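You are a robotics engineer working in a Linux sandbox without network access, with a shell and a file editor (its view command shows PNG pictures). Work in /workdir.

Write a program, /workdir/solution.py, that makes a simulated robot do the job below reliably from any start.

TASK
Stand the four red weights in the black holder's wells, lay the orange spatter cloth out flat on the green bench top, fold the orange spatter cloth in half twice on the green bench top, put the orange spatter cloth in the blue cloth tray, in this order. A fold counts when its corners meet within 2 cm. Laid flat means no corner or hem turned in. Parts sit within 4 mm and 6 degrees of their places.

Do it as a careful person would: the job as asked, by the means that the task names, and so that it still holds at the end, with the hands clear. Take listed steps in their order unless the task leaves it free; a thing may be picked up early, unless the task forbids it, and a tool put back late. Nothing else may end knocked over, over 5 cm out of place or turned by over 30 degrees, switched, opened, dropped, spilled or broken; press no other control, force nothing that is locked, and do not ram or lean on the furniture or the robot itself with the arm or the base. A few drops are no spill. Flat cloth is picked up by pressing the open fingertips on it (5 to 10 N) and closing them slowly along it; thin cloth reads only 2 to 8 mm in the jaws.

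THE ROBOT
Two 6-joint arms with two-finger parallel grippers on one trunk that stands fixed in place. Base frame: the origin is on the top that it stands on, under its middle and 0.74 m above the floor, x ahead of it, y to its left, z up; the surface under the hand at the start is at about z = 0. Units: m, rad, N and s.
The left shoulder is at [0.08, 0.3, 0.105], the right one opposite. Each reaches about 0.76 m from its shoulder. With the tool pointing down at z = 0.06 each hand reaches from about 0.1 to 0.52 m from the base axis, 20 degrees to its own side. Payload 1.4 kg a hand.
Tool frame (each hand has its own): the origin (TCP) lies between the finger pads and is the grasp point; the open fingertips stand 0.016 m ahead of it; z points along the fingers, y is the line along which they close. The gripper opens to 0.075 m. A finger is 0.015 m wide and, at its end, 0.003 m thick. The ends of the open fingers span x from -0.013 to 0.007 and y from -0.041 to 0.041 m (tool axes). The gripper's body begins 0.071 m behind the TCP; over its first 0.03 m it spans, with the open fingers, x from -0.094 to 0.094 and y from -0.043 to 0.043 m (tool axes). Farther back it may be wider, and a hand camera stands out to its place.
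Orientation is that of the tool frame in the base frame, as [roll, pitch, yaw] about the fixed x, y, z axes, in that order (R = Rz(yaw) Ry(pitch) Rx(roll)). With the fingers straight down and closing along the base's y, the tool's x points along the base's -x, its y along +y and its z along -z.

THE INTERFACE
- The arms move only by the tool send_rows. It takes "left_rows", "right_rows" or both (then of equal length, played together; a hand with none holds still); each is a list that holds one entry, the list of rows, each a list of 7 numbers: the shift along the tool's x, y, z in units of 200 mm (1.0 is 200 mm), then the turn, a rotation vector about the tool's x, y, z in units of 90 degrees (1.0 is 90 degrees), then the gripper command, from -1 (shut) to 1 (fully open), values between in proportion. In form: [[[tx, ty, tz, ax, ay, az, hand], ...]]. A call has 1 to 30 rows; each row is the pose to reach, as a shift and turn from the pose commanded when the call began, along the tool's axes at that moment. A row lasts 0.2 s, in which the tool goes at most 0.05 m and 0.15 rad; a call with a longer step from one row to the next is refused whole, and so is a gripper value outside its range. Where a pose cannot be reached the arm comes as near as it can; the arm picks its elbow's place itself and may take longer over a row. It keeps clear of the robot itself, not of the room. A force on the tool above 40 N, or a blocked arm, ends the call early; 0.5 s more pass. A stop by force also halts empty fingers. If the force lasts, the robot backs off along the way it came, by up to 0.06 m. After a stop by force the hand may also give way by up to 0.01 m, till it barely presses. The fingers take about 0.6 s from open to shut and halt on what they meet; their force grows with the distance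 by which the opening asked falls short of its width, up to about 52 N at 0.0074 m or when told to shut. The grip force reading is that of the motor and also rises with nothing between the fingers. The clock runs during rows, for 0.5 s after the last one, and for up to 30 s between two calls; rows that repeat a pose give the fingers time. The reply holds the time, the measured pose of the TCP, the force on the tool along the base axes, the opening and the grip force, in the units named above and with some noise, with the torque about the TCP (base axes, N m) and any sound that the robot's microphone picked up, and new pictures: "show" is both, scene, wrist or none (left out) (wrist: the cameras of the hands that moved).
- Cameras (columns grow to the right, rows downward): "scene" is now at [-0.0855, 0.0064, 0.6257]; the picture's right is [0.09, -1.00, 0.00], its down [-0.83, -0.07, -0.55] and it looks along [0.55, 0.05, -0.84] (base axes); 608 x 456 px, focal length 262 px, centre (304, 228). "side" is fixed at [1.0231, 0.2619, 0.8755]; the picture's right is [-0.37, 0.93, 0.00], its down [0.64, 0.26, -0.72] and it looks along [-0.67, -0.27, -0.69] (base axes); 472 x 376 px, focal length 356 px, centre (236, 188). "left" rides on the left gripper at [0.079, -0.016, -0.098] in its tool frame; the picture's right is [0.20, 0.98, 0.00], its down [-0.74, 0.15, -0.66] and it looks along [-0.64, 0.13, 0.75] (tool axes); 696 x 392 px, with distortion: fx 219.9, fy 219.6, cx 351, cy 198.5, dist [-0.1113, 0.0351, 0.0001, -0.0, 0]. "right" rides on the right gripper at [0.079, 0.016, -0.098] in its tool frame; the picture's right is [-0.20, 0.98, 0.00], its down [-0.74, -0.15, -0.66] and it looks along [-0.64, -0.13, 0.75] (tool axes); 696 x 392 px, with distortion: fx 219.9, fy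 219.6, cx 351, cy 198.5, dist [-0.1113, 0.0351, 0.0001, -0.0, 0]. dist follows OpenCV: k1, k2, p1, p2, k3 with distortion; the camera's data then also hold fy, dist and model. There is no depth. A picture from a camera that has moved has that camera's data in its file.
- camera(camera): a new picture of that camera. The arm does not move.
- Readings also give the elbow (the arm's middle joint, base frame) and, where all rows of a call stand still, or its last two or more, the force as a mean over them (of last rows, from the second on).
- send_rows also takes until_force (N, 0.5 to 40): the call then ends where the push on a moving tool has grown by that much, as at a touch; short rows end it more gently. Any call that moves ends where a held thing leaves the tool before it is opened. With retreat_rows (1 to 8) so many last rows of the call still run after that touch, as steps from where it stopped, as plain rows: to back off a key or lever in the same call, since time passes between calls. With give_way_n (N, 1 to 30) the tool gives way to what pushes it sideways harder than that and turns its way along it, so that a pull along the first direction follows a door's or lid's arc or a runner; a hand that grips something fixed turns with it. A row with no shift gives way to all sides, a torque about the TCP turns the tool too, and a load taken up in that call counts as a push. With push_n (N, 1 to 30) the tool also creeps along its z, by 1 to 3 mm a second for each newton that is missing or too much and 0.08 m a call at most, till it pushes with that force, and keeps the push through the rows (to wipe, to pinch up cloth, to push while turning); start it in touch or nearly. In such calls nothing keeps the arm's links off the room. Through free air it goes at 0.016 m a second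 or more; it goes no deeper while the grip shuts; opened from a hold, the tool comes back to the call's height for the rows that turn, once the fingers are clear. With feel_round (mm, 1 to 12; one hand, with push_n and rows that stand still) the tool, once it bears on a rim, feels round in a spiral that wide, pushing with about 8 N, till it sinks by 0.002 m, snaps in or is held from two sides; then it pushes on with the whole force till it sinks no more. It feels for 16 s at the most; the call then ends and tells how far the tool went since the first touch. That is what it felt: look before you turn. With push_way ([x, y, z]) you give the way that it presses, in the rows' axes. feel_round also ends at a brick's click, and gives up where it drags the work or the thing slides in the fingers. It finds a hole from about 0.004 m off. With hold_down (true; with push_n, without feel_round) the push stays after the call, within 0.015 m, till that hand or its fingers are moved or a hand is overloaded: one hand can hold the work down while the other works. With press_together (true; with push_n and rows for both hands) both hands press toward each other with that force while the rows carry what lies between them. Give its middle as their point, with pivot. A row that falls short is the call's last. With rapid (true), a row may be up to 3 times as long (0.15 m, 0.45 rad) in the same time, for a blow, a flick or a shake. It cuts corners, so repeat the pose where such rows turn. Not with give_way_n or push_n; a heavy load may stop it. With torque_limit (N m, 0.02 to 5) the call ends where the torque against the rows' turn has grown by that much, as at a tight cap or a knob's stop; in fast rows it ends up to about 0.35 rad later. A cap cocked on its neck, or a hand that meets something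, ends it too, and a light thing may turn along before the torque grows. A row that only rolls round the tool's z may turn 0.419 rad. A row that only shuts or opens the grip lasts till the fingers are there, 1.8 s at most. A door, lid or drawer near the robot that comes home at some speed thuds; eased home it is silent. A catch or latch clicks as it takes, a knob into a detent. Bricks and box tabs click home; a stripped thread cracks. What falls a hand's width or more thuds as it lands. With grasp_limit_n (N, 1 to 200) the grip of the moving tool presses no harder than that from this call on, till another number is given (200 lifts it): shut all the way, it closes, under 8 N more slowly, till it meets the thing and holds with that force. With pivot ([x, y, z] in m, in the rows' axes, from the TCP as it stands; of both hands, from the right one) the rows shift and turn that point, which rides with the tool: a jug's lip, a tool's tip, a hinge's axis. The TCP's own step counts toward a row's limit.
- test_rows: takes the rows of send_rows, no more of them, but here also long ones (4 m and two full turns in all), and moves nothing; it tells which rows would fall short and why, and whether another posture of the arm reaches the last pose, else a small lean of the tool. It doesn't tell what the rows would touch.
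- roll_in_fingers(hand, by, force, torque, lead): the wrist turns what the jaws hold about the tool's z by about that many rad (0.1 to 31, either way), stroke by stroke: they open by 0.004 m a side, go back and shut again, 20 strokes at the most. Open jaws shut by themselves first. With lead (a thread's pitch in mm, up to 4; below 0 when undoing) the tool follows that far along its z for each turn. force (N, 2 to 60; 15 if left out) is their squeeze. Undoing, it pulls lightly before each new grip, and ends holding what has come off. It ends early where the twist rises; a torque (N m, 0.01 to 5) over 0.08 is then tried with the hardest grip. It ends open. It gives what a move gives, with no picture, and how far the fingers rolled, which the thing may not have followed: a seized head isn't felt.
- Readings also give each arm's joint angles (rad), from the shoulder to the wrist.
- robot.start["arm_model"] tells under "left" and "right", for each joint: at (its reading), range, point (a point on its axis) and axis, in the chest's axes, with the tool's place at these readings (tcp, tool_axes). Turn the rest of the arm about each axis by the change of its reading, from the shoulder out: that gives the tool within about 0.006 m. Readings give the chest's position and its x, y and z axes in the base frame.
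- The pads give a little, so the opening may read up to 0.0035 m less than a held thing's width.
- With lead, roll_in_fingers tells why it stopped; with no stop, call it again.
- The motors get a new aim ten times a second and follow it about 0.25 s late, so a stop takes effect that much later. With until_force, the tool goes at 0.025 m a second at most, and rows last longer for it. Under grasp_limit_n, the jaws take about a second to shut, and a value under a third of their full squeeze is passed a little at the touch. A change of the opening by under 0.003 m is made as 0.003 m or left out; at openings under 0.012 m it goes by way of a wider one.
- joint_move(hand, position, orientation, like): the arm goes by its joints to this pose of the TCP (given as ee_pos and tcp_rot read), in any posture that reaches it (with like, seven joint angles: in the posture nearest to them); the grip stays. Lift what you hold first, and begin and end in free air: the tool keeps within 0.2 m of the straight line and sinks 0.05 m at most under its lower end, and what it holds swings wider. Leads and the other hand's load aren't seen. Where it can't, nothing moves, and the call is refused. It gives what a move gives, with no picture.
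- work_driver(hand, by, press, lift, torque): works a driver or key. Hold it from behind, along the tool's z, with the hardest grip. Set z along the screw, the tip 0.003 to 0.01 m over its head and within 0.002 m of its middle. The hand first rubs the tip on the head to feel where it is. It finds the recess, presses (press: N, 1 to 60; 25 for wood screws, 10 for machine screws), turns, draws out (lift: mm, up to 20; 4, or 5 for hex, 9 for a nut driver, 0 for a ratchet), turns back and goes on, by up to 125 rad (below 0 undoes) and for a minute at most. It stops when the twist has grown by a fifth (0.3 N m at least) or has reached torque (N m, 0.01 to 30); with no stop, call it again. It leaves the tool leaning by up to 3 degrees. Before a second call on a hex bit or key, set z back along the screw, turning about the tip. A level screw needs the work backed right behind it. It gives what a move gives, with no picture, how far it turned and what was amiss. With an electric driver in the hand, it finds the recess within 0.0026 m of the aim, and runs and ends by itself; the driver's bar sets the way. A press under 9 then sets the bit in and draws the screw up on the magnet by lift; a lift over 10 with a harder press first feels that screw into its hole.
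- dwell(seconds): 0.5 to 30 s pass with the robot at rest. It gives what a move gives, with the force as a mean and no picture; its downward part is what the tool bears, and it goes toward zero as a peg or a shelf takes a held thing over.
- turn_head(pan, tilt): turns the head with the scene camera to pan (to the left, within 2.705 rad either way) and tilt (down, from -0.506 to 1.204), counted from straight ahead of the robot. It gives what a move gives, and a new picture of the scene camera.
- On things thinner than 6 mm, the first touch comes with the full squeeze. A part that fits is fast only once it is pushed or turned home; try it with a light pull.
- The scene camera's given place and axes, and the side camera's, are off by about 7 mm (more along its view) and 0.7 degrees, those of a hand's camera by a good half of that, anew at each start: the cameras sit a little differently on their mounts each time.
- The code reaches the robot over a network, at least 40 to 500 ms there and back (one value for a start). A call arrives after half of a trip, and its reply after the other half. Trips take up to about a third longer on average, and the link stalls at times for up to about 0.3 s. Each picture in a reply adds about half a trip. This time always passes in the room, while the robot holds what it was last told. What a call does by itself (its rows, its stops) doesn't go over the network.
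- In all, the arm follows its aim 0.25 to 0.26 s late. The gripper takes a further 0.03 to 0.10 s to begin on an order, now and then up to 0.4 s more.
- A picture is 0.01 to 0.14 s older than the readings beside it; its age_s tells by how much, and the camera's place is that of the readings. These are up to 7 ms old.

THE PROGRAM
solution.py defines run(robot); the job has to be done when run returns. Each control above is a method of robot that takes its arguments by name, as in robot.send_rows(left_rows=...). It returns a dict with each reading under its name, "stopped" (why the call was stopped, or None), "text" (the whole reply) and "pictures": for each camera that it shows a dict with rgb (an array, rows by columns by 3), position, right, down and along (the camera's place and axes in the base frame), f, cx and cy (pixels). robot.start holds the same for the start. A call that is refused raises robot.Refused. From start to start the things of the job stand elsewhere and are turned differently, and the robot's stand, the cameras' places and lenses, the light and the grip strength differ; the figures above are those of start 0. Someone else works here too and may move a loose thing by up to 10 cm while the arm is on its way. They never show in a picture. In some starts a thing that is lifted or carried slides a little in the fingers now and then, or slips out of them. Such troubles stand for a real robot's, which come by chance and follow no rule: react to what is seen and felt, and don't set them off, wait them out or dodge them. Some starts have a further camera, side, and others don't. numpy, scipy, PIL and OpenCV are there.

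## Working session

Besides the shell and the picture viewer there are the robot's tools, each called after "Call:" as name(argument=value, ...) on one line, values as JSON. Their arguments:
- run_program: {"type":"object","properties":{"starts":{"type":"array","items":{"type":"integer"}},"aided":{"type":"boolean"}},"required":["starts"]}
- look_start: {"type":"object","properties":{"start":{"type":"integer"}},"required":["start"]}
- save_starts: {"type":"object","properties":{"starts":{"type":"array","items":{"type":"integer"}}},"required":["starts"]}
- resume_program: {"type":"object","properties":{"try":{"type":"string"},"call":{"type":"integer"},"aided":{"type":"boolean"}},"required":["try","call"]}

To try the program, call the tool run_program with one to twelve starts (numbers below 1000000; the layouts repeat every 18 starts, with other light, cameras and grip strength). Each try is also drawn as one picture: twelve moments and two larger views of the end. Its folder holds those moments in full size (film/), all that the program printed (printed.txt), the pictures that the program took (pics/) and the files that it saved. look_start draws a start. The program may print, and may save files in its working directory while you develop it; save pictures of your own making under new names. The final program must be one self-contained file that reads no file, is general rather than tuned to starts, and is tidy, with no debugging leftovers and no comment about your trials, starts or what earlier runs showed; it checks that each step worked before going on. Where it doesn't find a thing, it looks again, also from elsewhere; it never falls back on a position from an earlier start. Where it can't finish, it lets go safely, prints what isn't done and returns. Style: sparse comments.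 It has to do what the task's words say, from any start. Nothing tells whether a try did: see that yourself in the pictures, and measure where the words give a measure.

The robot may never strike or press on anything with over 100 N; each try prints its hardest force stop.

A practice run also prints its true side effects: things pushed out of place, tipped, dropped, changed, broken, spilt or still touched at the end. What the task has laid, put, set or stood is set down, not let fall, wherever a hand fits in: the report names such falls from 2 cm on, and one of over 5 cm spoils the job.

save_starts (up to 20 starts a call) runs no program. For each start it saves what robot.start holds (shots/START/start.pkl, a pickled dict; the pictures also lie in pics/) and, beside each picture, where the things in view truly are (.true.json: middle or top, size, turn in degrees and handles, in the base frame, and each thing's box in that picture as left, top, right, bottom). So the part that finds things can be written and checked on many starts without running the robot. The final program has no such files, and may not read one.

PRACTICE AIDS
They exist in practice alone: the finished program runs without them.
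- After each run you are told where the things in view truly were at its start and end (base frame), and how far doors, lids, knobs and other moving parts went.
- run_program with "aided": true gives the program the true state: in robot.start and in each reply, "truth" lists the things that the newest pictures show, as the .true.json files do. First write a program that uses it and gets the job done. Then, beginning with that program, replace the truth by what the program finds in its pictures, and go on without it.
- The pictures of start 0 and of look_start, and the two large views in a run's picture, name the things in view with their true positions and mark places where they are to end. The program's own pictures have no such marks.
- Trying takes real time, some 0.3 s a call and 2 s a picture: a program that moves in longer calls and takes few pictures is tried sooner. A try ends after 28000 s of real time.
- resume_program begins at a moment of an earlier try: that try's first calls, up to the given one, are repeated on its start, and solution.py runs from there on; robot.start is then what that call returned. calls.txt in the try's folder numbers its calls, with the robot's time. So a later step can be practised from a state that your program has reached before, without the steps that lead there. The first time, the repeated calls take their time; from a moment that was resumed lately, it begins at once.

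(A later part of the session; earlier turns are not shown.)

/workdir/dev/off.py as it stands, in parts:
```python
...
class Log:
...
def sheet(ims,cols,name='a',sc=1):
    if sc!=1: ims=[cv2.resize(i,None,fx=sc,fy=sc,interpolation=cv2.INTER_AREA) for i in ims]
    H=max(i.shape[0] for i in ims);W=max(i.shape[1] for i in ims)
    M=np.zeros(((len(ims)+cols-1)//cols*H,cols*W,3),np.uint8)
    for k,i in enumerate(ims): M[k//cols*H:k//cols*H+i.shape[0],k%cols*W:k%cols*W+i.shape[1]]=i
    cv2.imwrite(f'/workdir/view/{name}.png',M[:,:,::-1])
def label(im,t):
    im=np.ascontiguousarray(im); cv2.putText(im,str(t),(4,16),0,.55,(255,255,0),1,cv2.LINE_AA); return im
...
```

View /workdir/view/a.png

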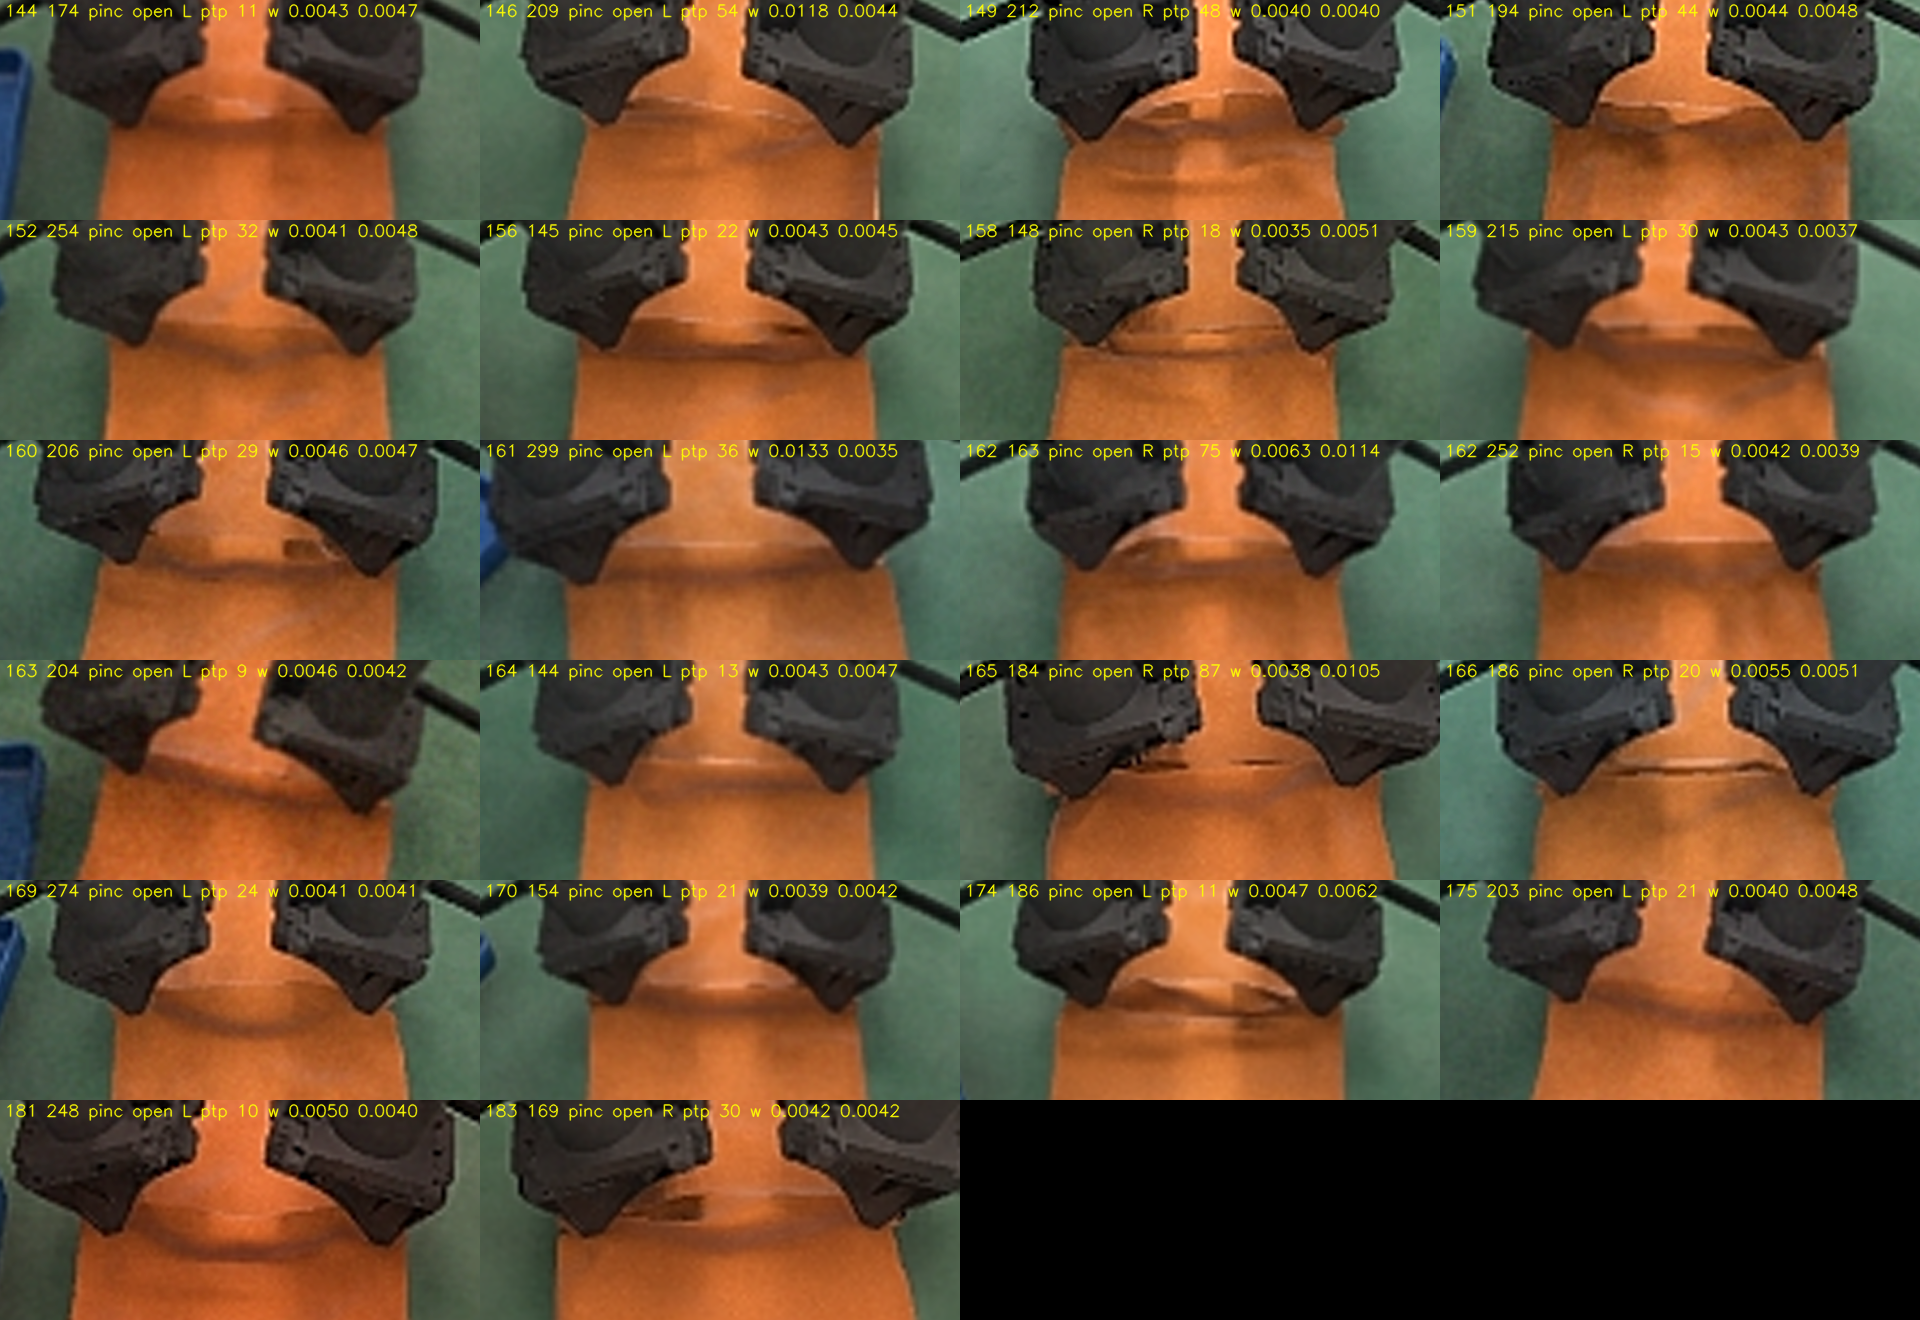

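```bash
cd /workdir/dev; grep -h "SHEET\|TRUE" ../runs/061_start169/dbg.txt | cut -c1-190 | tail -14; echo; grep -h "SHEET\|TRUE\|TRAYAT" ../runs/061_start181/dbg.txt | cut -c1-190 | tail -12; echo; sed -n '/^\[177 /,$p' ../runs/061_start183/dbg.txt | grep -v "TEXT\|  fit\|held\|PRESSED" | cut -c1-200 | head -70; grep -h "GATHERED" ../runs/061_start17[045]/dbg.txt | head -20
```

```text
[226 624]    TRUE [[0.577, -0.188, 0.007], [0.166, -0.199, 0.001], [0.154, 0.209, 0.009], [0.557, 0.213, 0.019]] 0.98 gaps [402 403 408 411 568 580]
[226 624]    SHEET c [0.3668 0.0094] yaw 0.03 d [0.4176 0.4125] w [0.413  0.4051] flaw 0.0072 area 1.008
[250 676]    TRUE [[0.517, -0.194, 0.008], [0.52, -0.184, 0.001], [0.499, 0.23, 0.001], [0.507, 0.209, 0.022]] 0.5 gaps [ 13  31 394 403 415 424]
[250 676]    SHEET c [0.4165 0.0137] yaw 0.01 d [0.2127 0.2017] w [0.4243 0.4187] flaw 0.0120 area 0.515
[256 702]    TRUE [[0.566, 0.162, 0.008], [0.557, 0.165, 0.001], [0.142, 0.152, 0.001], [0.163, 0.156, 0.024]] 0.51 gaps [ 12  31 395 403 415 424]
[256 702]    SHEET c [0.3573 0.0614] yaw 0.00 d [0.4156 0.4261] w [0.2052 0.2087] flaw 0.0130 area 0.519
[283 770]    TRUE [[0.487, 0.145, 0.011], [0.489, 0.14, 0.002], [0.498, 0.128, 0.003], [0.483, 0.144, 0.001]] 0.26 gaps [ 7 10 11 15 22 22]
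[283 770]    SHEET c [0.387  0.0505] yaw -0.07 d [0.202  0.2125] w [0.2128 0.2067] flaw 0.0090 area 0.259
[290 796]    TRUE [[0.402, 0.003, 0.011], [0.398, -0.001, 0.002], [0.389, -0.013, 0.003], [0.401, 0.006, 0.001]] 0.26 gaps [ 8 10 11 15 22 23]
[290 796]    SHEET c [0.2907 0.0819] yaw 0.15 d [0.2159 0.2102] w [0.2218 0.1956] flaw 0.0121 area 0.264
[302 829]    TRUE [[0.406, 0.007, 0.011], [0.4, 0.0, 0.003], [0.39, -0.011, 0.003], [0.402, 0.008, 0.001]] 0.26 gaps [ 8 11 12 15 23 25]
[302 829]    SHEET c [0.2929 0.086 ] yaw 0.13 d [0.218  0.2017] w [0.2213 0.1987] flaw 0.0124 area 0.263
[314 859]    TRUE [[0.392, -0.005, 0.011], [0.39, -0.005, 0.001], [0.381, -0.014, 0.001], [0.394, 0.004, 0.001]] 0.25 gaps [10 10 13 14 17 22]
[314 859]    SHEET c [0.2886 0.0883] yaw 0.06 d [0.2124 0.2065] w [0.2218 0.1951] flaw 0.0107 area 0.259

[264 766]    TRAYAT [0.2632 0.3523 0.0253] [0.263, 0.353, 0.004]
[264 766]    TRUE [[0.397, -0.032, 0.003], [0.398, -0.03, 0.002], [0.4, -0.026, 0.001], [0.397, -0.026, 0.007]] 0.25 gaps [2 5 6 7 7 7]
[264 766]    SHEET c [0.2797 0.0504] yaw 0.19 d [0.211  0.2103] w [0.2097 0.2143] flaw 0.0093 area 0.263
[269 788]    TRAYAT [0.2632 0.3523 0.0253] [0.263, 0.353, 0.004]
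[269 788]    TRUE [[0.383, -0.044, 0.003], [0.384, -0.042, 0.002], [0.387, -0.039, 0.001], [0.384, -0.039, 0.007]] 0.25 gaps [2 4 6 6 7 7]
[269 788]    SHEET c [0.2759 0.0516] yaw 0.07 d [0.2108 0.2096] w [0.2105 0.2146] flaw 0.0092 area 0.263
[287 832]    TRAYAT [0.2632 0.3523 0.0253] [0.263, 0.353, 0.004]
[287 832]    TRUE [[0.35, 0.251, 0.008], [0.351, 0.254, 0.007], [0.348, 0.255, 0.005], [0.35, 0.256, 0.01]] 0.22 gaps [3 4 4 5 5 5]
[287 832]    SHEET c [0.2643 0.3659] yaw -0.11 d [0.2049 0.1515] w [0.2072 0.209 ] flaw 0.0100 area 0.220
[352 1010]    TRAYAT [0.2632 0.3523 0.0253] [0.263, 0.353, 0.004]
[352 1010]    TRUE [[0.603, -0.205, -0.086], [0.289, -0.199, 0.013], [0.29, 0.206, 0.001], [0.606, 0.185, -0.099]] 0.78 gaps [329 332 390 405 510 524]
[352 1010]    SHEET c [ 0.4396 -0.0055] yaw -0.02 d [0.3162 0.3082] w [0.3972 0.4117] flaw 0.0098 area 0.776

[115 314]    GATHERED [0. 0. 0. 0.]
[117 318]    GATHERED [  4.1 -11.4  -9.6   7.3]
[138 387]    GATHERED [0. 0. 0. 0.]
[140 390]    GATHERED [0. 0. 0. 0.]
[142 393]    GATHERED [0. 0. 0. 0.]
[144 397]    GATHERED [ 18.6 -15.6 -19.1  16.6]
[146 400]    GATHERED [ 18.4 -16.  -18.7  16.2]
[148 403]    GATHERED [ 18.1 -16.1 -18.7  16.3]
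[149 393]    GATHERED [0. 0. 0. 0.]
[151 395]    GATHERED [0. 0. 0. 0.]
[153 398]    GATHERED [0. 0. 0. 0.]
[155 406]    GATHERED [ 10.3  -7.1 -10.7   9.4]
[157 409]    GATHERED [ 10.4  -7.2 -10.4   8.9]
[178 472]    GATHERED [0. 0. 0. 0.]
[180 474]    GATHERED [0. 0. 0. 0.]
[182 478]    GATHERED [ 17.9 -12.9 -18.1  16.1]
[158 440]    GATHERED [0. 0. 0. 0.]
[160 442]    GATHERED [0. 0. 0. 0.]
[162 450]    GATHERED [ 10.2 -10.6  -7.9   8.1]
[164 454]    GATHERED [  9.5 -10.4  -8.    8.5]
```

```bash
cd /workdir/dev; cat t_seq.py | head -30; python3 - <<'E'
from off import *
ims=[]
L=Log('/workdir/runs/061_start181')
for i,e in enumerate(L.log):
    if 276<=e['n']<=290 and 'scene' in e['reply'].get('pictures',{}): ims.append(label(e['reply']['pictures']['scene']['rgb'].copy(),'181 %d %s'%(e['n'],e.get('tag',''))))
ims=ims[-2:]
L=Log('/workdir/runs/061_start183')
for i,e in enumerate(L.log):
    if 178<=e['n']<=240 and 'scene' in e['reply'].get('pictures',{}): ims.append(label(e['reply']['pictures']['scene']['rgb'].copy(),'183 %d %s'%(e['n'],e.get('tag',''))))
sheet(ims[:9],3)
E
```

```text
"""scene pictures in order: t_seq.py DIR:lo:hi[:tagprefix] ..."""
from off import *
def seq(d,lo,hi,pre='',box=(124,50,484,380),k=.72,cams=('scene',)):
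    L=Log('/workdir/runs/'+d); row=[]
    for i,e in enumerate(L.log):
        if not lo<=e['n']<=hi or pre and not any(p in e.get('tag','') for p in pre.split(',')): continue
        for cam in cams:
            if cam not in e['reply'].get('pictures',{}): continue
            v=L.view(i,cam); T=[t for t in e['reply'].get('truth',[]) if 'spatter' in t['name']]
            im=v.rgb.copy(); im=np.clip(im*(120/max(np.median(im[...,1]),60)),0,255).astype(np.uint8)
            P=v.project(np.array(T[0]['own_corners'])) if T else np.zeros((0,2)); b=box
            if cam in('left','right'): im=im[::-1,::-1].copy(); P=np.array(im.shape[1::-1])-1-P; b=(170,60,530,390)
            im=cv2.resize(im[b[1]:b[3],b[0]:b[2]],None,fx=k,fy=k,interpolation=cv2.INTER_AREA)
            for j,p in enumerate(P):
                if np.abs(p).max()<3000:
                    q=((p-b[:2]+.5)*k).astype(int); cv2.circle(im,tuple(q),1,(255,255,255),-1); cv2.putText(im,str(j),tuple(q+[3,-3]),0,.4,(255,255,255),1)
            row.append(label(im,'%s %s'%(d.split('start')[1],e.get('tag',e['n']))))
    return row
if __name__=='__main__':
    ims=[]
    for a in sys.argv[1:]:
        a=a.split(':'); ims+=seq(a[0],int(a[1]),int(a[2]),*a[3:4],cams=a[4].split(',') if len(a)>4 else ('scene',))
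    print(len(ims)); sheet(ims[:28],7)
```

View /workdir/view/a.png

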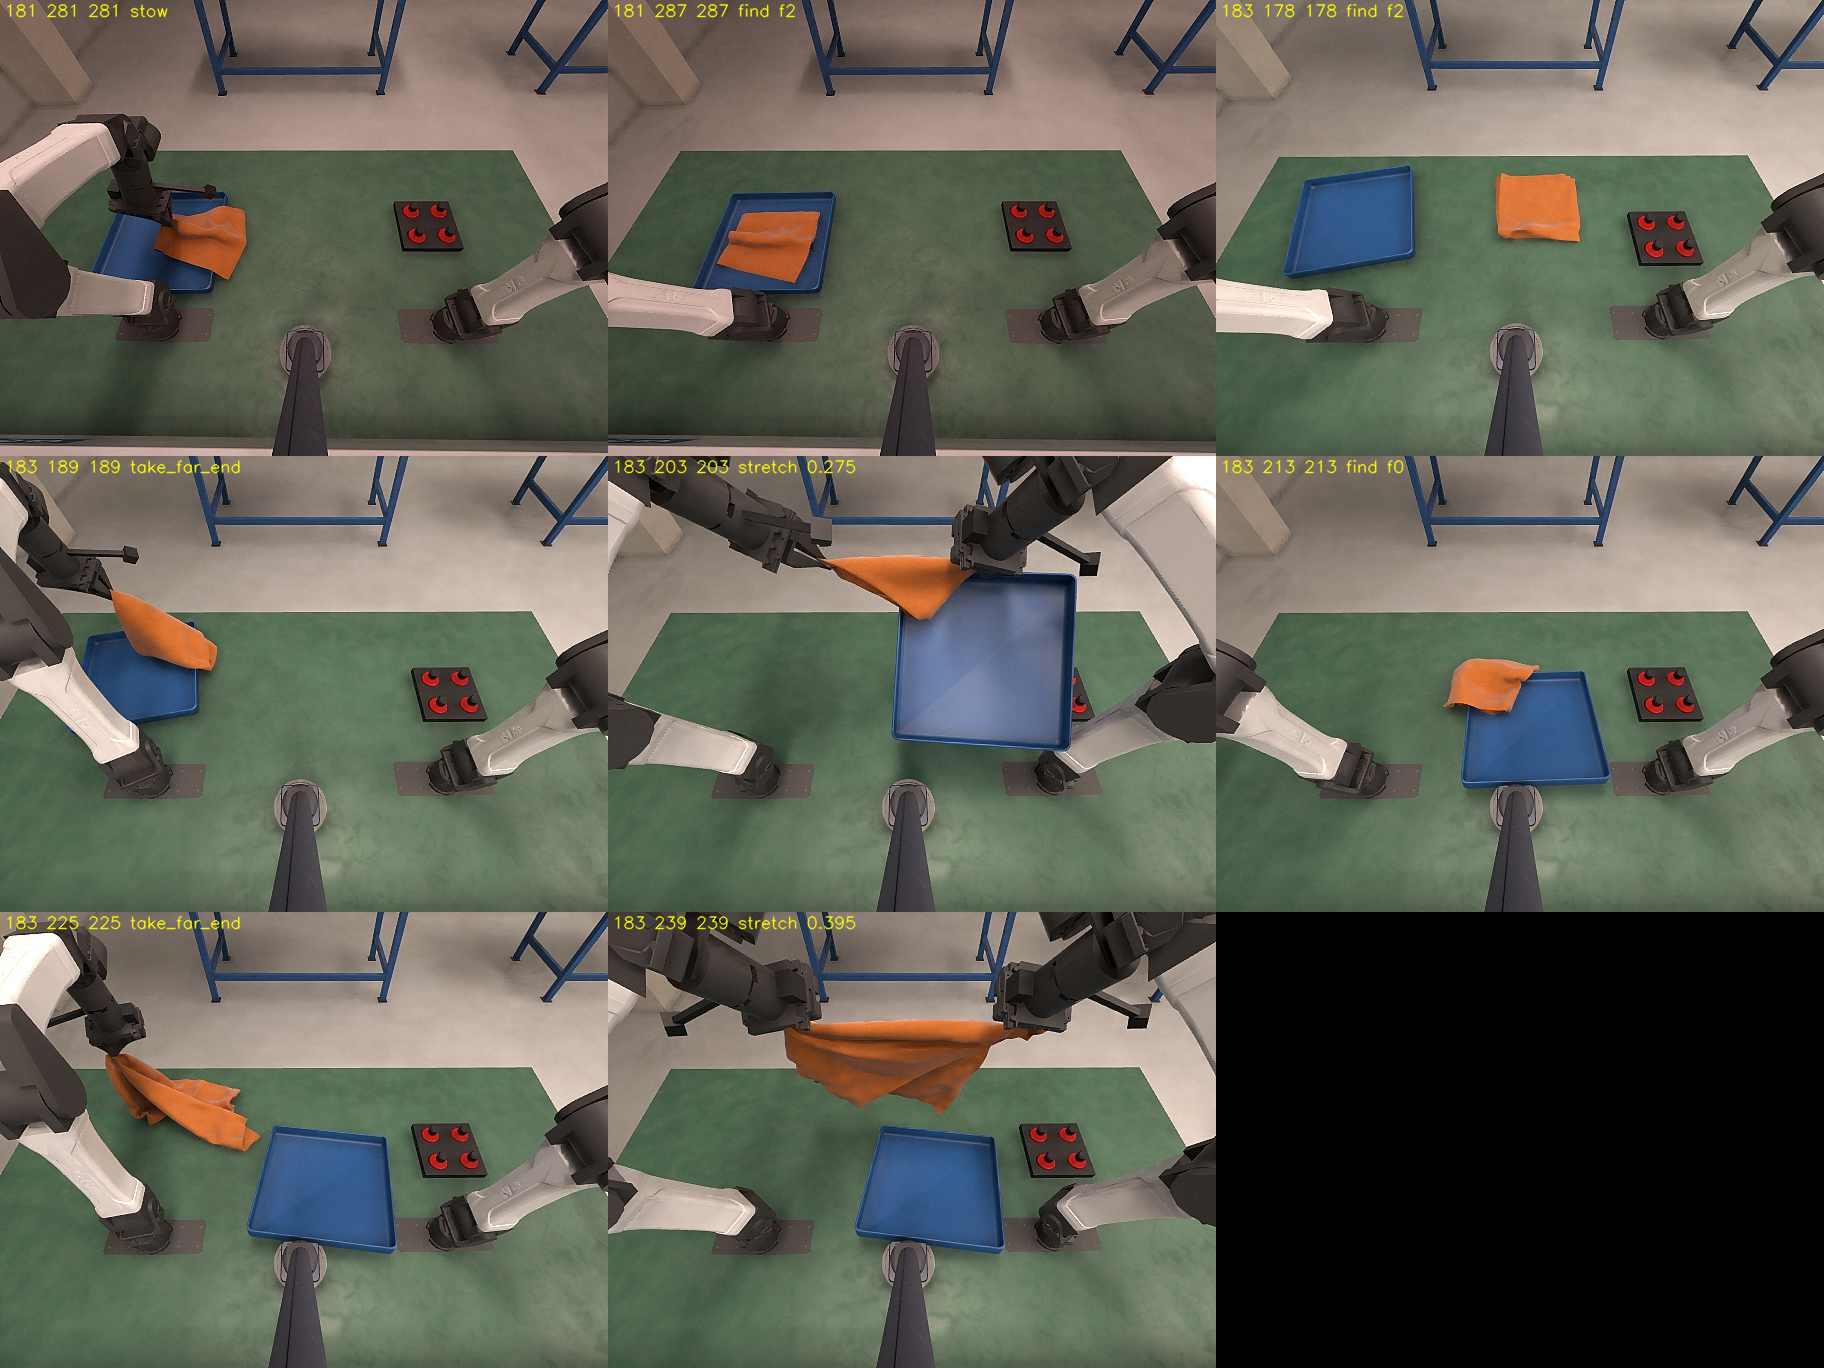

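```bash
cd /workdir/dev; python3 t_seq.py 061_start176:80:400:find,stretch,apex,lay_out; grep -h "ROUTE\|TRUE\|!!\|< stretch\|hem \[" ../runs/061_start176/dbg.txt | cut -c1-180; grep -h "SHEET" ../runs/061_start174/dbg.txt ../runs/060*/dbg.txt | tail -6 | cut -c1-150
```

```text
35
[53 134]    TRUE [[0.417, -0.158, 0.001], [0.452, -0.02, 0.001], [0.21, 0.03, 0.003], [0.397, -0.139, 0.027]] 0.17 gaps [ 38 134 142 247 253 280]
[53 134]    ROUTE tip
[73 186] < stretch 0.5013
[92 235] < stretch 0.376
[96 243]    hem [254 254 254 258 258 258 260 260 260 260 264 266 270] area 0.68
[100 253]    TRUE [[0.261, -0.304, 0.001], [0.599, -0.294, -0.073], [0.613, 0.106, -0.066], [0.307, 0.045, 0.006]] 0.76 gaps [320 346 352 400 454 545]
[100 253]    hem [260 256 256 256 256 256 260 260 260 262 264 264 266] area 0.73
[104 273]    TRUE [[0.153, -0.283, 0.001], [0.566, -0.285, 0.001], [0.578, 0.092, 0.001], [0.203, 0.065, 0.005]] 0.9 gaps [352 376 377 413 504 567]
[104 273]    ROUTE diag right
[115 298] < stretch 0.4984
[133 347] < stretch 0.3584
[137 355]    hem [282 280 280 276 278 274 274 272 272 268 270 270 270] area 0.67
[141 366]    TRUE [[0.293, -0.298, 0.003], [0.604, -0.27, -0.103], [0.58, 0.069, -0.067], [0.314, 0.066, 0.012]] 0.73 gaps [277 330 342 365 458 471]
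[141 366]    hem [286 282 280 280 276 278 274 274 272 272 272 268 270] area 0.71
[145 386]    TRUE [[0.146, -0.273, 0.003], [0.562, -0.297, 0.001], [0.579, 0.052, 0.001], [0.213, 0.078, 0.011]] 0.9 gaps [349 357 367 417 512 541]
[145 386]    ROUTE diag right
[156 411] < stretch 0.4985
[174 461] < stretch 0.3673
[178 469]    hem [288 286 282 280 280 280 280 278 278 278 278 278 278] area 0.64
[182 479]    TRUE [[0.294, -0.285, 0.003], [0.604, -0.27, -0.104], [0.583, 0.062, -0.074], [0.328, 0.071, 0.011]] 0.71 gaps [269 328 334 358 454 458]
[182 479]    hem [288 286 286 282 282 280 280 280 280 280 278 278 280] area 0.69
[186 499]    TRUE [[0.153, -0.269, 0.003], [0.568, -0.288, 0.001], [0.58, 0.065, 0.001], [0.215, 0.076, 0.011]] 0.89 gaps [351 353 365 415 507 542]
[186 499]    ROUTE diag right
[195 523] < stretch 0.5011
[213 571] < stretch 0.3465
[217 580]    hem [256 254 254 254 254 258 258 258 258 260 260 264 270] area 0.69
[220 588]    TRUE [[0.257, -0.269, 0.004], [0.602, -0.277, -0.069], [0.578, 0.059, -0.07], [0.324, 0.098, 0.015]] 0.76 gaps [271 337 353 373 465 474]
[220 588]    hem [256 256 256 256 258 258 258 260 260 260 264 264 272] area 0.74
[224 607]    TRUE [[0.149, -0.273, 0.004], [0.565, -0.285, 0.001], [0.575, 0.059, 0.001], [0.216, 0.088, 0.015]] 0.9 gaps [344 360 367 416 511 540]
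[224 607]    ROUTE diag right
[235 633] < stretch 0.4943
[253 681] < stretch 0.3567
[257 690]    hem [294 292 288 286 286 284 284 280 280 280 280 280 286] area 0.66
[261 700]    TRUE [[0.306, -0.309, 0.002], [0.606, -0.273, -0.115], [0.587, 0.036, -0.071], [0.331, 0.075, 0.013]] 0.72 gaps [272 313 324 385 451 462]
[261 700]    hem [298 294 292 290 288 286 286 284 284 284 284 284 286] area 0.71
[265 720]    TRUE [[0.152, -0.283, 0.002], [0.566, -0.293, 0.001], [0.57, 0.054, 0.001], [0.22, 0.086, 0.012]] 0.92 gaps [347 352 375 414 513 537]
[265 720]    ROUTE tip
[288 781] < stretch 0.4844
[308 831] < stretch 0.397
[312 839]    hem [292 294 294 298 298 298 298 298 298 302 304 304 304] area 0.64
[316 850]    TRUE [[0.346, 0.137, 0.001], [0.303, -0.272, 0.006], [0.604, -0.296, -0.108], [0.62, 0.1, -0.121]] 0.69 gaps [302 323 397 411 505 516]
[316 850]    hem [304 304 306 310 306 306 306 306 310 310 314 314 316] area 0.67
[320 870]    TRUE [[0.17, 0.13, 0.003], [0.152, -0.281, 0.005], [0.56, -0.301, 0.005], [0.572, 0.103, 0.012]] 0.99 gaps [403 404 408 411 569 581]
[174 460]    SHEET c [0.3643 0.0552] yaw -0.02 d [0.4118 0.4148] w [0.2064 0.2085] flaw 0.0052 area 0.515
[195 509]    SHEET c [0.4126 0.0591] yaw 0.00 d [0.2089 0.2018] w [0.2126 0.2041] flaw 0.0074 area 0.251
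[200 531]    SHEET c [0.4455 0.1135] yaw 0.46 d [0.2184 0.2099] w [0.2076 0.203 ] flaw 0.0069 area 0.256
[220 577]    SHEET c [0.3336 0.4024] yaw 0.46 d [0.2183 0.1961] w [0.2187 0.1988] flaw 0.0095 area 0.242
[193 0]    SHEET c [0.2974 0.062 ] yaw 0.08 d [0.2164 0.2083] w [0.2164 0.2007] flaw 0.0060 area 0.262
[213 599]    SHEET c [0.3104 0.3802] yaw 0.10 d [0.2228 0.1951] w [0.2214 0.1926] flaw 0.0095 area 0.252
```

View /workdir/view/a.png

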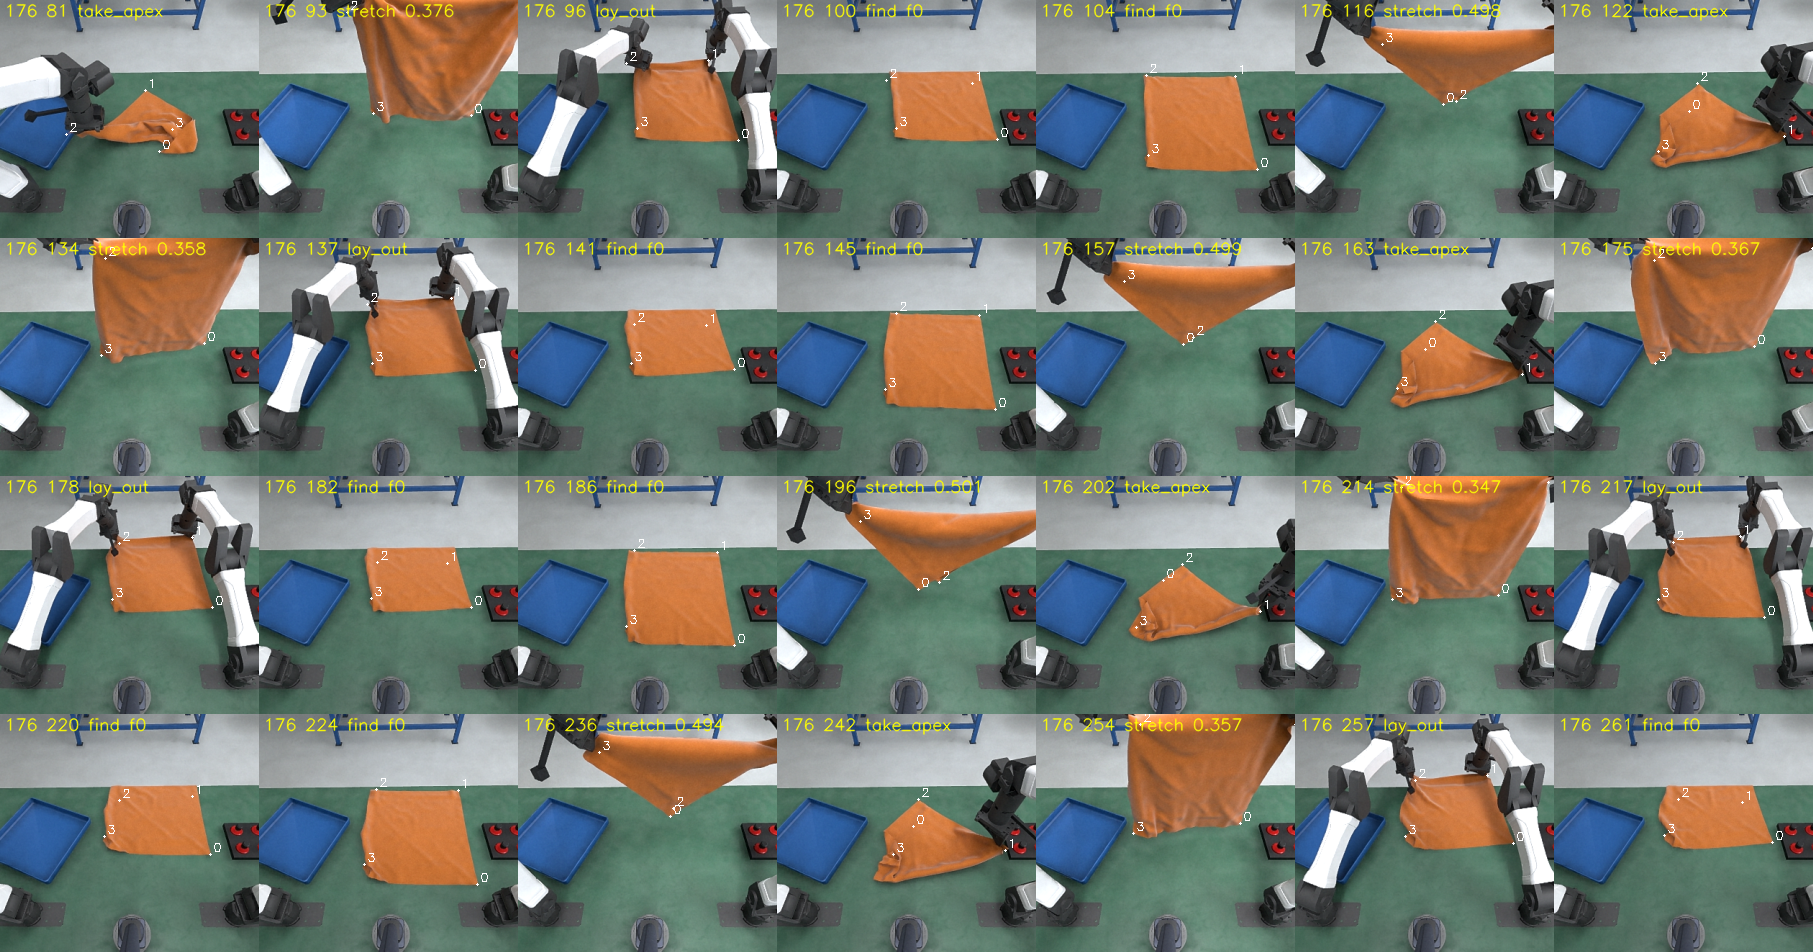

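```bash
cd /workdir; wc -l src/*; cat src/5_hands.py
```

```text
  357 src/1_core.py
  272 src/2_vision.py
  100 src/2_vision_cloth.py
  171 src/3_setup.py
  284 src/4_weights.py
  201 src/5_hands.py
  446 src/6_cloth.py
   22 src/7_main.py
 1853 total


# ---------------------------------------------------------------- handling cloth

PRESS = 10.


class Hands:
    """Pinching, carrying and letting go of cloth."""

    def __init__(self, rig):
        self.rig = rig
        self.roll = {}
        self.twist = {}  # a held corner: from the way in which the cloth leaves the fingers to the hand's heading

    @staticmethod
    def holds(arm):
        return arm.jaw == 0 and arm.width > .0002

    @staticmethod
    def toe(R):
        """The lowest point of the fingers' ends, from the TCP."""
        return R @ [.001 - .006 * np.clip(R[2, 0] / .08, -1, 1), 0., TIP]

    def touching(self, point, R, height=0.):
        return at(point, height) - self.toe(R)

    def can_touch(self, arm, point, R):
        clear = min(norm(point), norm(point - arm.base)) > .155 and norm(point - self.rig.other(arm).base) > .19
        return clear and all(arm.reaches(self.touching(point, R, height), R) for height in (0., .04))

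    def stance(self, arm, point, wanted, slack):
        """Cost and axes of a hand of about this heading, with both fingertips on the bench and some reach to spare."""
        options = []
        for heading in wanted + np.arange(-slack, slack + .01, .15):
            outward = np.cos(heading - arm.heading(point))
            if outward > -.4:
                options += [(abs(heading - wanted) + .6 * abs(lean) + .1 * (1 - outward) + .5 * (not spare), spare, heading,
                             lean * np.sign(outward)) for lean in np.arange(-.4, .75, .1) for spare in (0., .025)]
        for cost, spare, heading, lean in sorted(options):
            R = tool(heading, lean)
            if self.can_touch(arm, point + spare * unit(point - arm.base), R) and self.can_touch(arm, point, R):
                return cost, R
        return np.inf, None

    def upright(self, arm, point, heading, least=-.6):
        """The least leaning axes with which the fingertips touch a point."""
        for lean in sorted(np.arange(least, .75, .1), key=abs):
            if self.can_touch(arm, point, tool(heading, lean)):
                return tool(heading, lean)
        raise Stopped('out of reach')

    @staticmethod
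    def nearest_axes(arm, p, roll):
        """The tool's axes at p with the least lean and about this roll."""
        leans = np.arange(-.6, 1.9, .07)
        leans = leans[np.argsort(np.abs(leans - max(0., 3 * p[2] - .35) - .01))]
        for wanted in (roll, np.copysign(1.1, roll)):
            for lean in leans:
                R = tool(arm.heading(p), lean, wanted)
                if arm.reaches(p, R):
                    return R
        return tool(arm.heading(p), np.clip(3 * p[2] + .5, 0, 1.4), np.clip(roll, -1.4, 1.4))

    def hover(self, grips, height=.05):
        """Brings the open hands over their grips, each a point and the tool's axes; gives their pictures."""
        self.rig.move({arm: self.rig.route(arm, self.touching(point, R, height), R)[:-1]
                       + [Step(self.touching(point, R, height), R, OPEN)] for arm, (point, R) in grips.items()}, look=True)
        return self.rig.views

    def standing(self, arm, view=None):
        """The point between the pressed fingertips: by the readings, or by the nearer finger in a scene picture."""
        p, R = arm.pose
        point, way = (p + self.toe(R))[:2], unit(R[:2, 1]) * np.sign(R[0, 1])
        if view is None:
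            return point
        toe = find_toe(view, point - (arm.jaw / 2 + .003) * way, way)
        return None if toe is None else toe + (arm.jaw / 2 + .004) * way

    def press_on(self, aims, jaw):
        self.rig.move({arm: [Step(press=0.), Step(arm.goal[0] + .012 * UP)] * bool(arm.press) + [
            Step(jaw=jaw), Step(self.touching(*aim, .012), aim[1], press=0., pace=.012),
            Step(self.touching(*aim), pace=.007), Step(press=PRESS, rows=3)] for arm, aim in aims.items()})

    def settle(self, aims, jaw, misses, slack, tries):
        """Presses on again with the hands that misses() finds off their places."""
        for _ in range(tries):
            off = {arm: (aims[arm][0] + miss, aims[arm][1]) for arm, miss in misses().items()
                   if abs(miss @ aims[arm][1][:2, 1]) > slack or norm(miss) > .007}
            if not off:
                return
            aims.update(off)
            self.press_on(off, jaw)

    def work_jaws(self, aims, jaws, force=200.):
        try:
            self.rig.grip(aims, jaws, force)
        except Stopped:
            self.rig.move({arm: [Step(self.touching(*aim), aim[1], press=PRESS), Step(rows=3)] for arm, aim in aims.items()})

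    def pinch(self, grips, jaw, forces=(40., 45.), widths=(.0003, .02), misses=None):
        """Gathers a ridge between the pressed fingertips, centred by misses() at first and again halfway, since fingers slip."""
        aims, opening = dict(grips), jaw
        self.press_on(aims, jaw)
        if misses:
            self.settle(aims, jaw, lambda: misses(0.), .002, 3)
            opening = .55 * jaw
            self.work_jaws(aims, np.linspace(jaw, opening, 6)[1:])
            self.settle(aims, opening, lambda: misses(jaw - opening), .0015, 3)
        else:
            self.settle(aims, jaw, lambda: {arm: grips[arm][0] - self.standing(arm) for arm in grips}, .0035, 1)
        self.work_jaws(aims, np.arange(.016, opening - .003, .007)[::-1])
        for force in forces:
            self.work_jaws(aims, [0., 0.], force)
        if not all(widths[0] < arm.width < widths[1] for arm in grips):
            self.work_jaws(aims, [jaw / 2, jaw])
        self.rig.move({arm: [Step(press=0.), Step(self.touching(*aim, .025), pace=.012)] for arm, aim in aims.items()}, rest=0)
        for arm, (point, R) in grips.items():
            self.roll[arm] = wrap(bearing(-R[:, 0]) - arm.heading(point))
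        self.confirm(grips)

    def confirm(self, arms):
        if not all(self.holds(arm) for arm in arms):
            raise Stopped('the cloth is not in the fingers')

    def carry(self, *legs, pace=.035, rest=0, rapid=False):
        """Each leg gives each arm a place, and the bearing in which the cloth leaves its fingers there, or None."""
        plans = {arm: [] for arm in legs[0]}
        for goals in legs:
            starts = {arm: (steps[-1].p if steps else arm.goal[0], self.roll[arm]) for arm, steps in plans.items()}
            shares = np.linspace(0, 1, 2 + int(max(norm(goals[arm][0] - starts[arm][0]) for arm in goals) / .07))[1:]
            for arm, (goal, body) in goals.items():
                start, roll = starts[arm]
                if body is not None:
                    self.roll[arm] = np.clip(wrap(body + self.twist[arm] - arm.heading(goal)), -1.6, 1.6)
                path = [(start + share * (goal - start), roll + share * (self.roll[arm] - roll)) for share in shares]
                plans[arm] += [Step(p, self.nearest_axes(arm, p, roll), press=0., pace=pace) for p, roll in path]
        self.rig.move(plans, rest=rest, rapid=rapid)
        self.confirm(plans)

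    def carry_both(self, path, y, span, behind=0., **options):
        """Takes two corners abreast along a path of x and z."""
        self.carry(*({arm: (np.array([x, y + arm.side * span / 2, z]), -arm.side * (np.pi / 2 + behind))
                      for arm in self.rig.arms} for x, z in path), **options)

    def stretch(self, x, y, z):
        """Draws the hands apart until the cloth holds them back, but not so far as to skew it; gives their distance."""
        left, right = self.rig.arms
        span = np.clip(norm(left.pose[0] - right.pose[0]) - .03, .2, .475)
        self.carry_both([(x, z)], y, span)
        while span < .505:
            span = min(span + .03, .505)
            self.carry_both([(x, z)], y, span, pace=.012, rest=1)
            if span - norm(left.pose[0] - right.pose[0]) > .017:
                break
        return norm(left.pose[0] - right.pose[0])

    @staticmethod
    def least_lean(span):
        """Hands that are close together lean apart."""
        return .37 if span < .25 else -.5

    def abreast(self, centre, yaw, span, tilt, pace=.03):
        """Steps for two hands that hold a fold across the yaw, with their fingers tilted towards it."""
        steps, line, least = {}, -across(towards(yaw)), self.least_lean(span)
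        changes = sorted(itertools.product(np.arange(-.8, .85, .1), np.arange(least, least + 1.05, .1)),
                         key=lambda change: abs(change[0]) + 1.5 * abs(change[1]))
        for arm in self.rig.arms:
            p = np.array(centre) - at(arm.side * span / 2 * line, 0)
            options = [turn(at(line, 0) * (tilt + more)) @ tool(bearing(line * arm.side), lean) for more, lean in changes]
            steps[arm] = Step(p, next((R for R in options if arm.reaches(p, R)), options[0]), press=0., pace=pace)
        return steps

    def together(self, *steps, rest=0):
        self.rig.move({arm: [step[arm] for step in steps] for arm in self.rig.arms}, rest=rest)
        self.confirm(self.rig.arms)

    def let_go(self, *arms):
        self.rig.move({arm: [Step(jaw=.055, rows=4), Step(arm.goal[0] + .04 * UP - .04 * arm.goal[1][:, 2])] for arm in arms},
                      rest=0)

    def stroke(self, arm, path, spots, least_lean=-.6):
        """Fingertip poses that follow a spot of the cloth along its path; the first of the spots that is within reach."""
        for spot, swivel in itertools.product(spots, (0., .5, -.5, 1., -1., 1.5, -1.5)):
            points = np.array([pose[:2] + turn(UP * pose[2])[:2, :2] @ spot for pose in path])
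            headings = path[:, 2] - path[:, 2].mean() + arm.heading(points.mean(0)) * min(1., np.ptp(path[:, 2])) + swivel
            with suppress(Stopped):
                return [(point, self.upright(arm, point, heading, least_lean)) for point, heading in zip(points, headings)]
        return None

    def slide(self, strokes, jaw=0.):
        """Drags the cloth along the bench under the fingertips."""
        if not all(strokes.values()):
            raise Stopped('out of reach')
        plans = {}
        for arm, poses in strokes.items():
            plans[arm] = self.rig.route(arm, self.touching(*poses[0], .04), poses[0][1]) + [
                Step(jaw=jaw, rows=2), Step(self.touching(*poses[0]), pace=.01), Step(press=5., rows=2),
                *(Step(self.touching(*pose), pose[1], pace=.012) for pose in poses[1:]),
                Step(rows=2), Step(press=0.), Step(self.touching(*poses[-1], .04), pace=.02), Step(jaw=max(jaw, .02))]
        self.rig.move(plans, rest=0)
```

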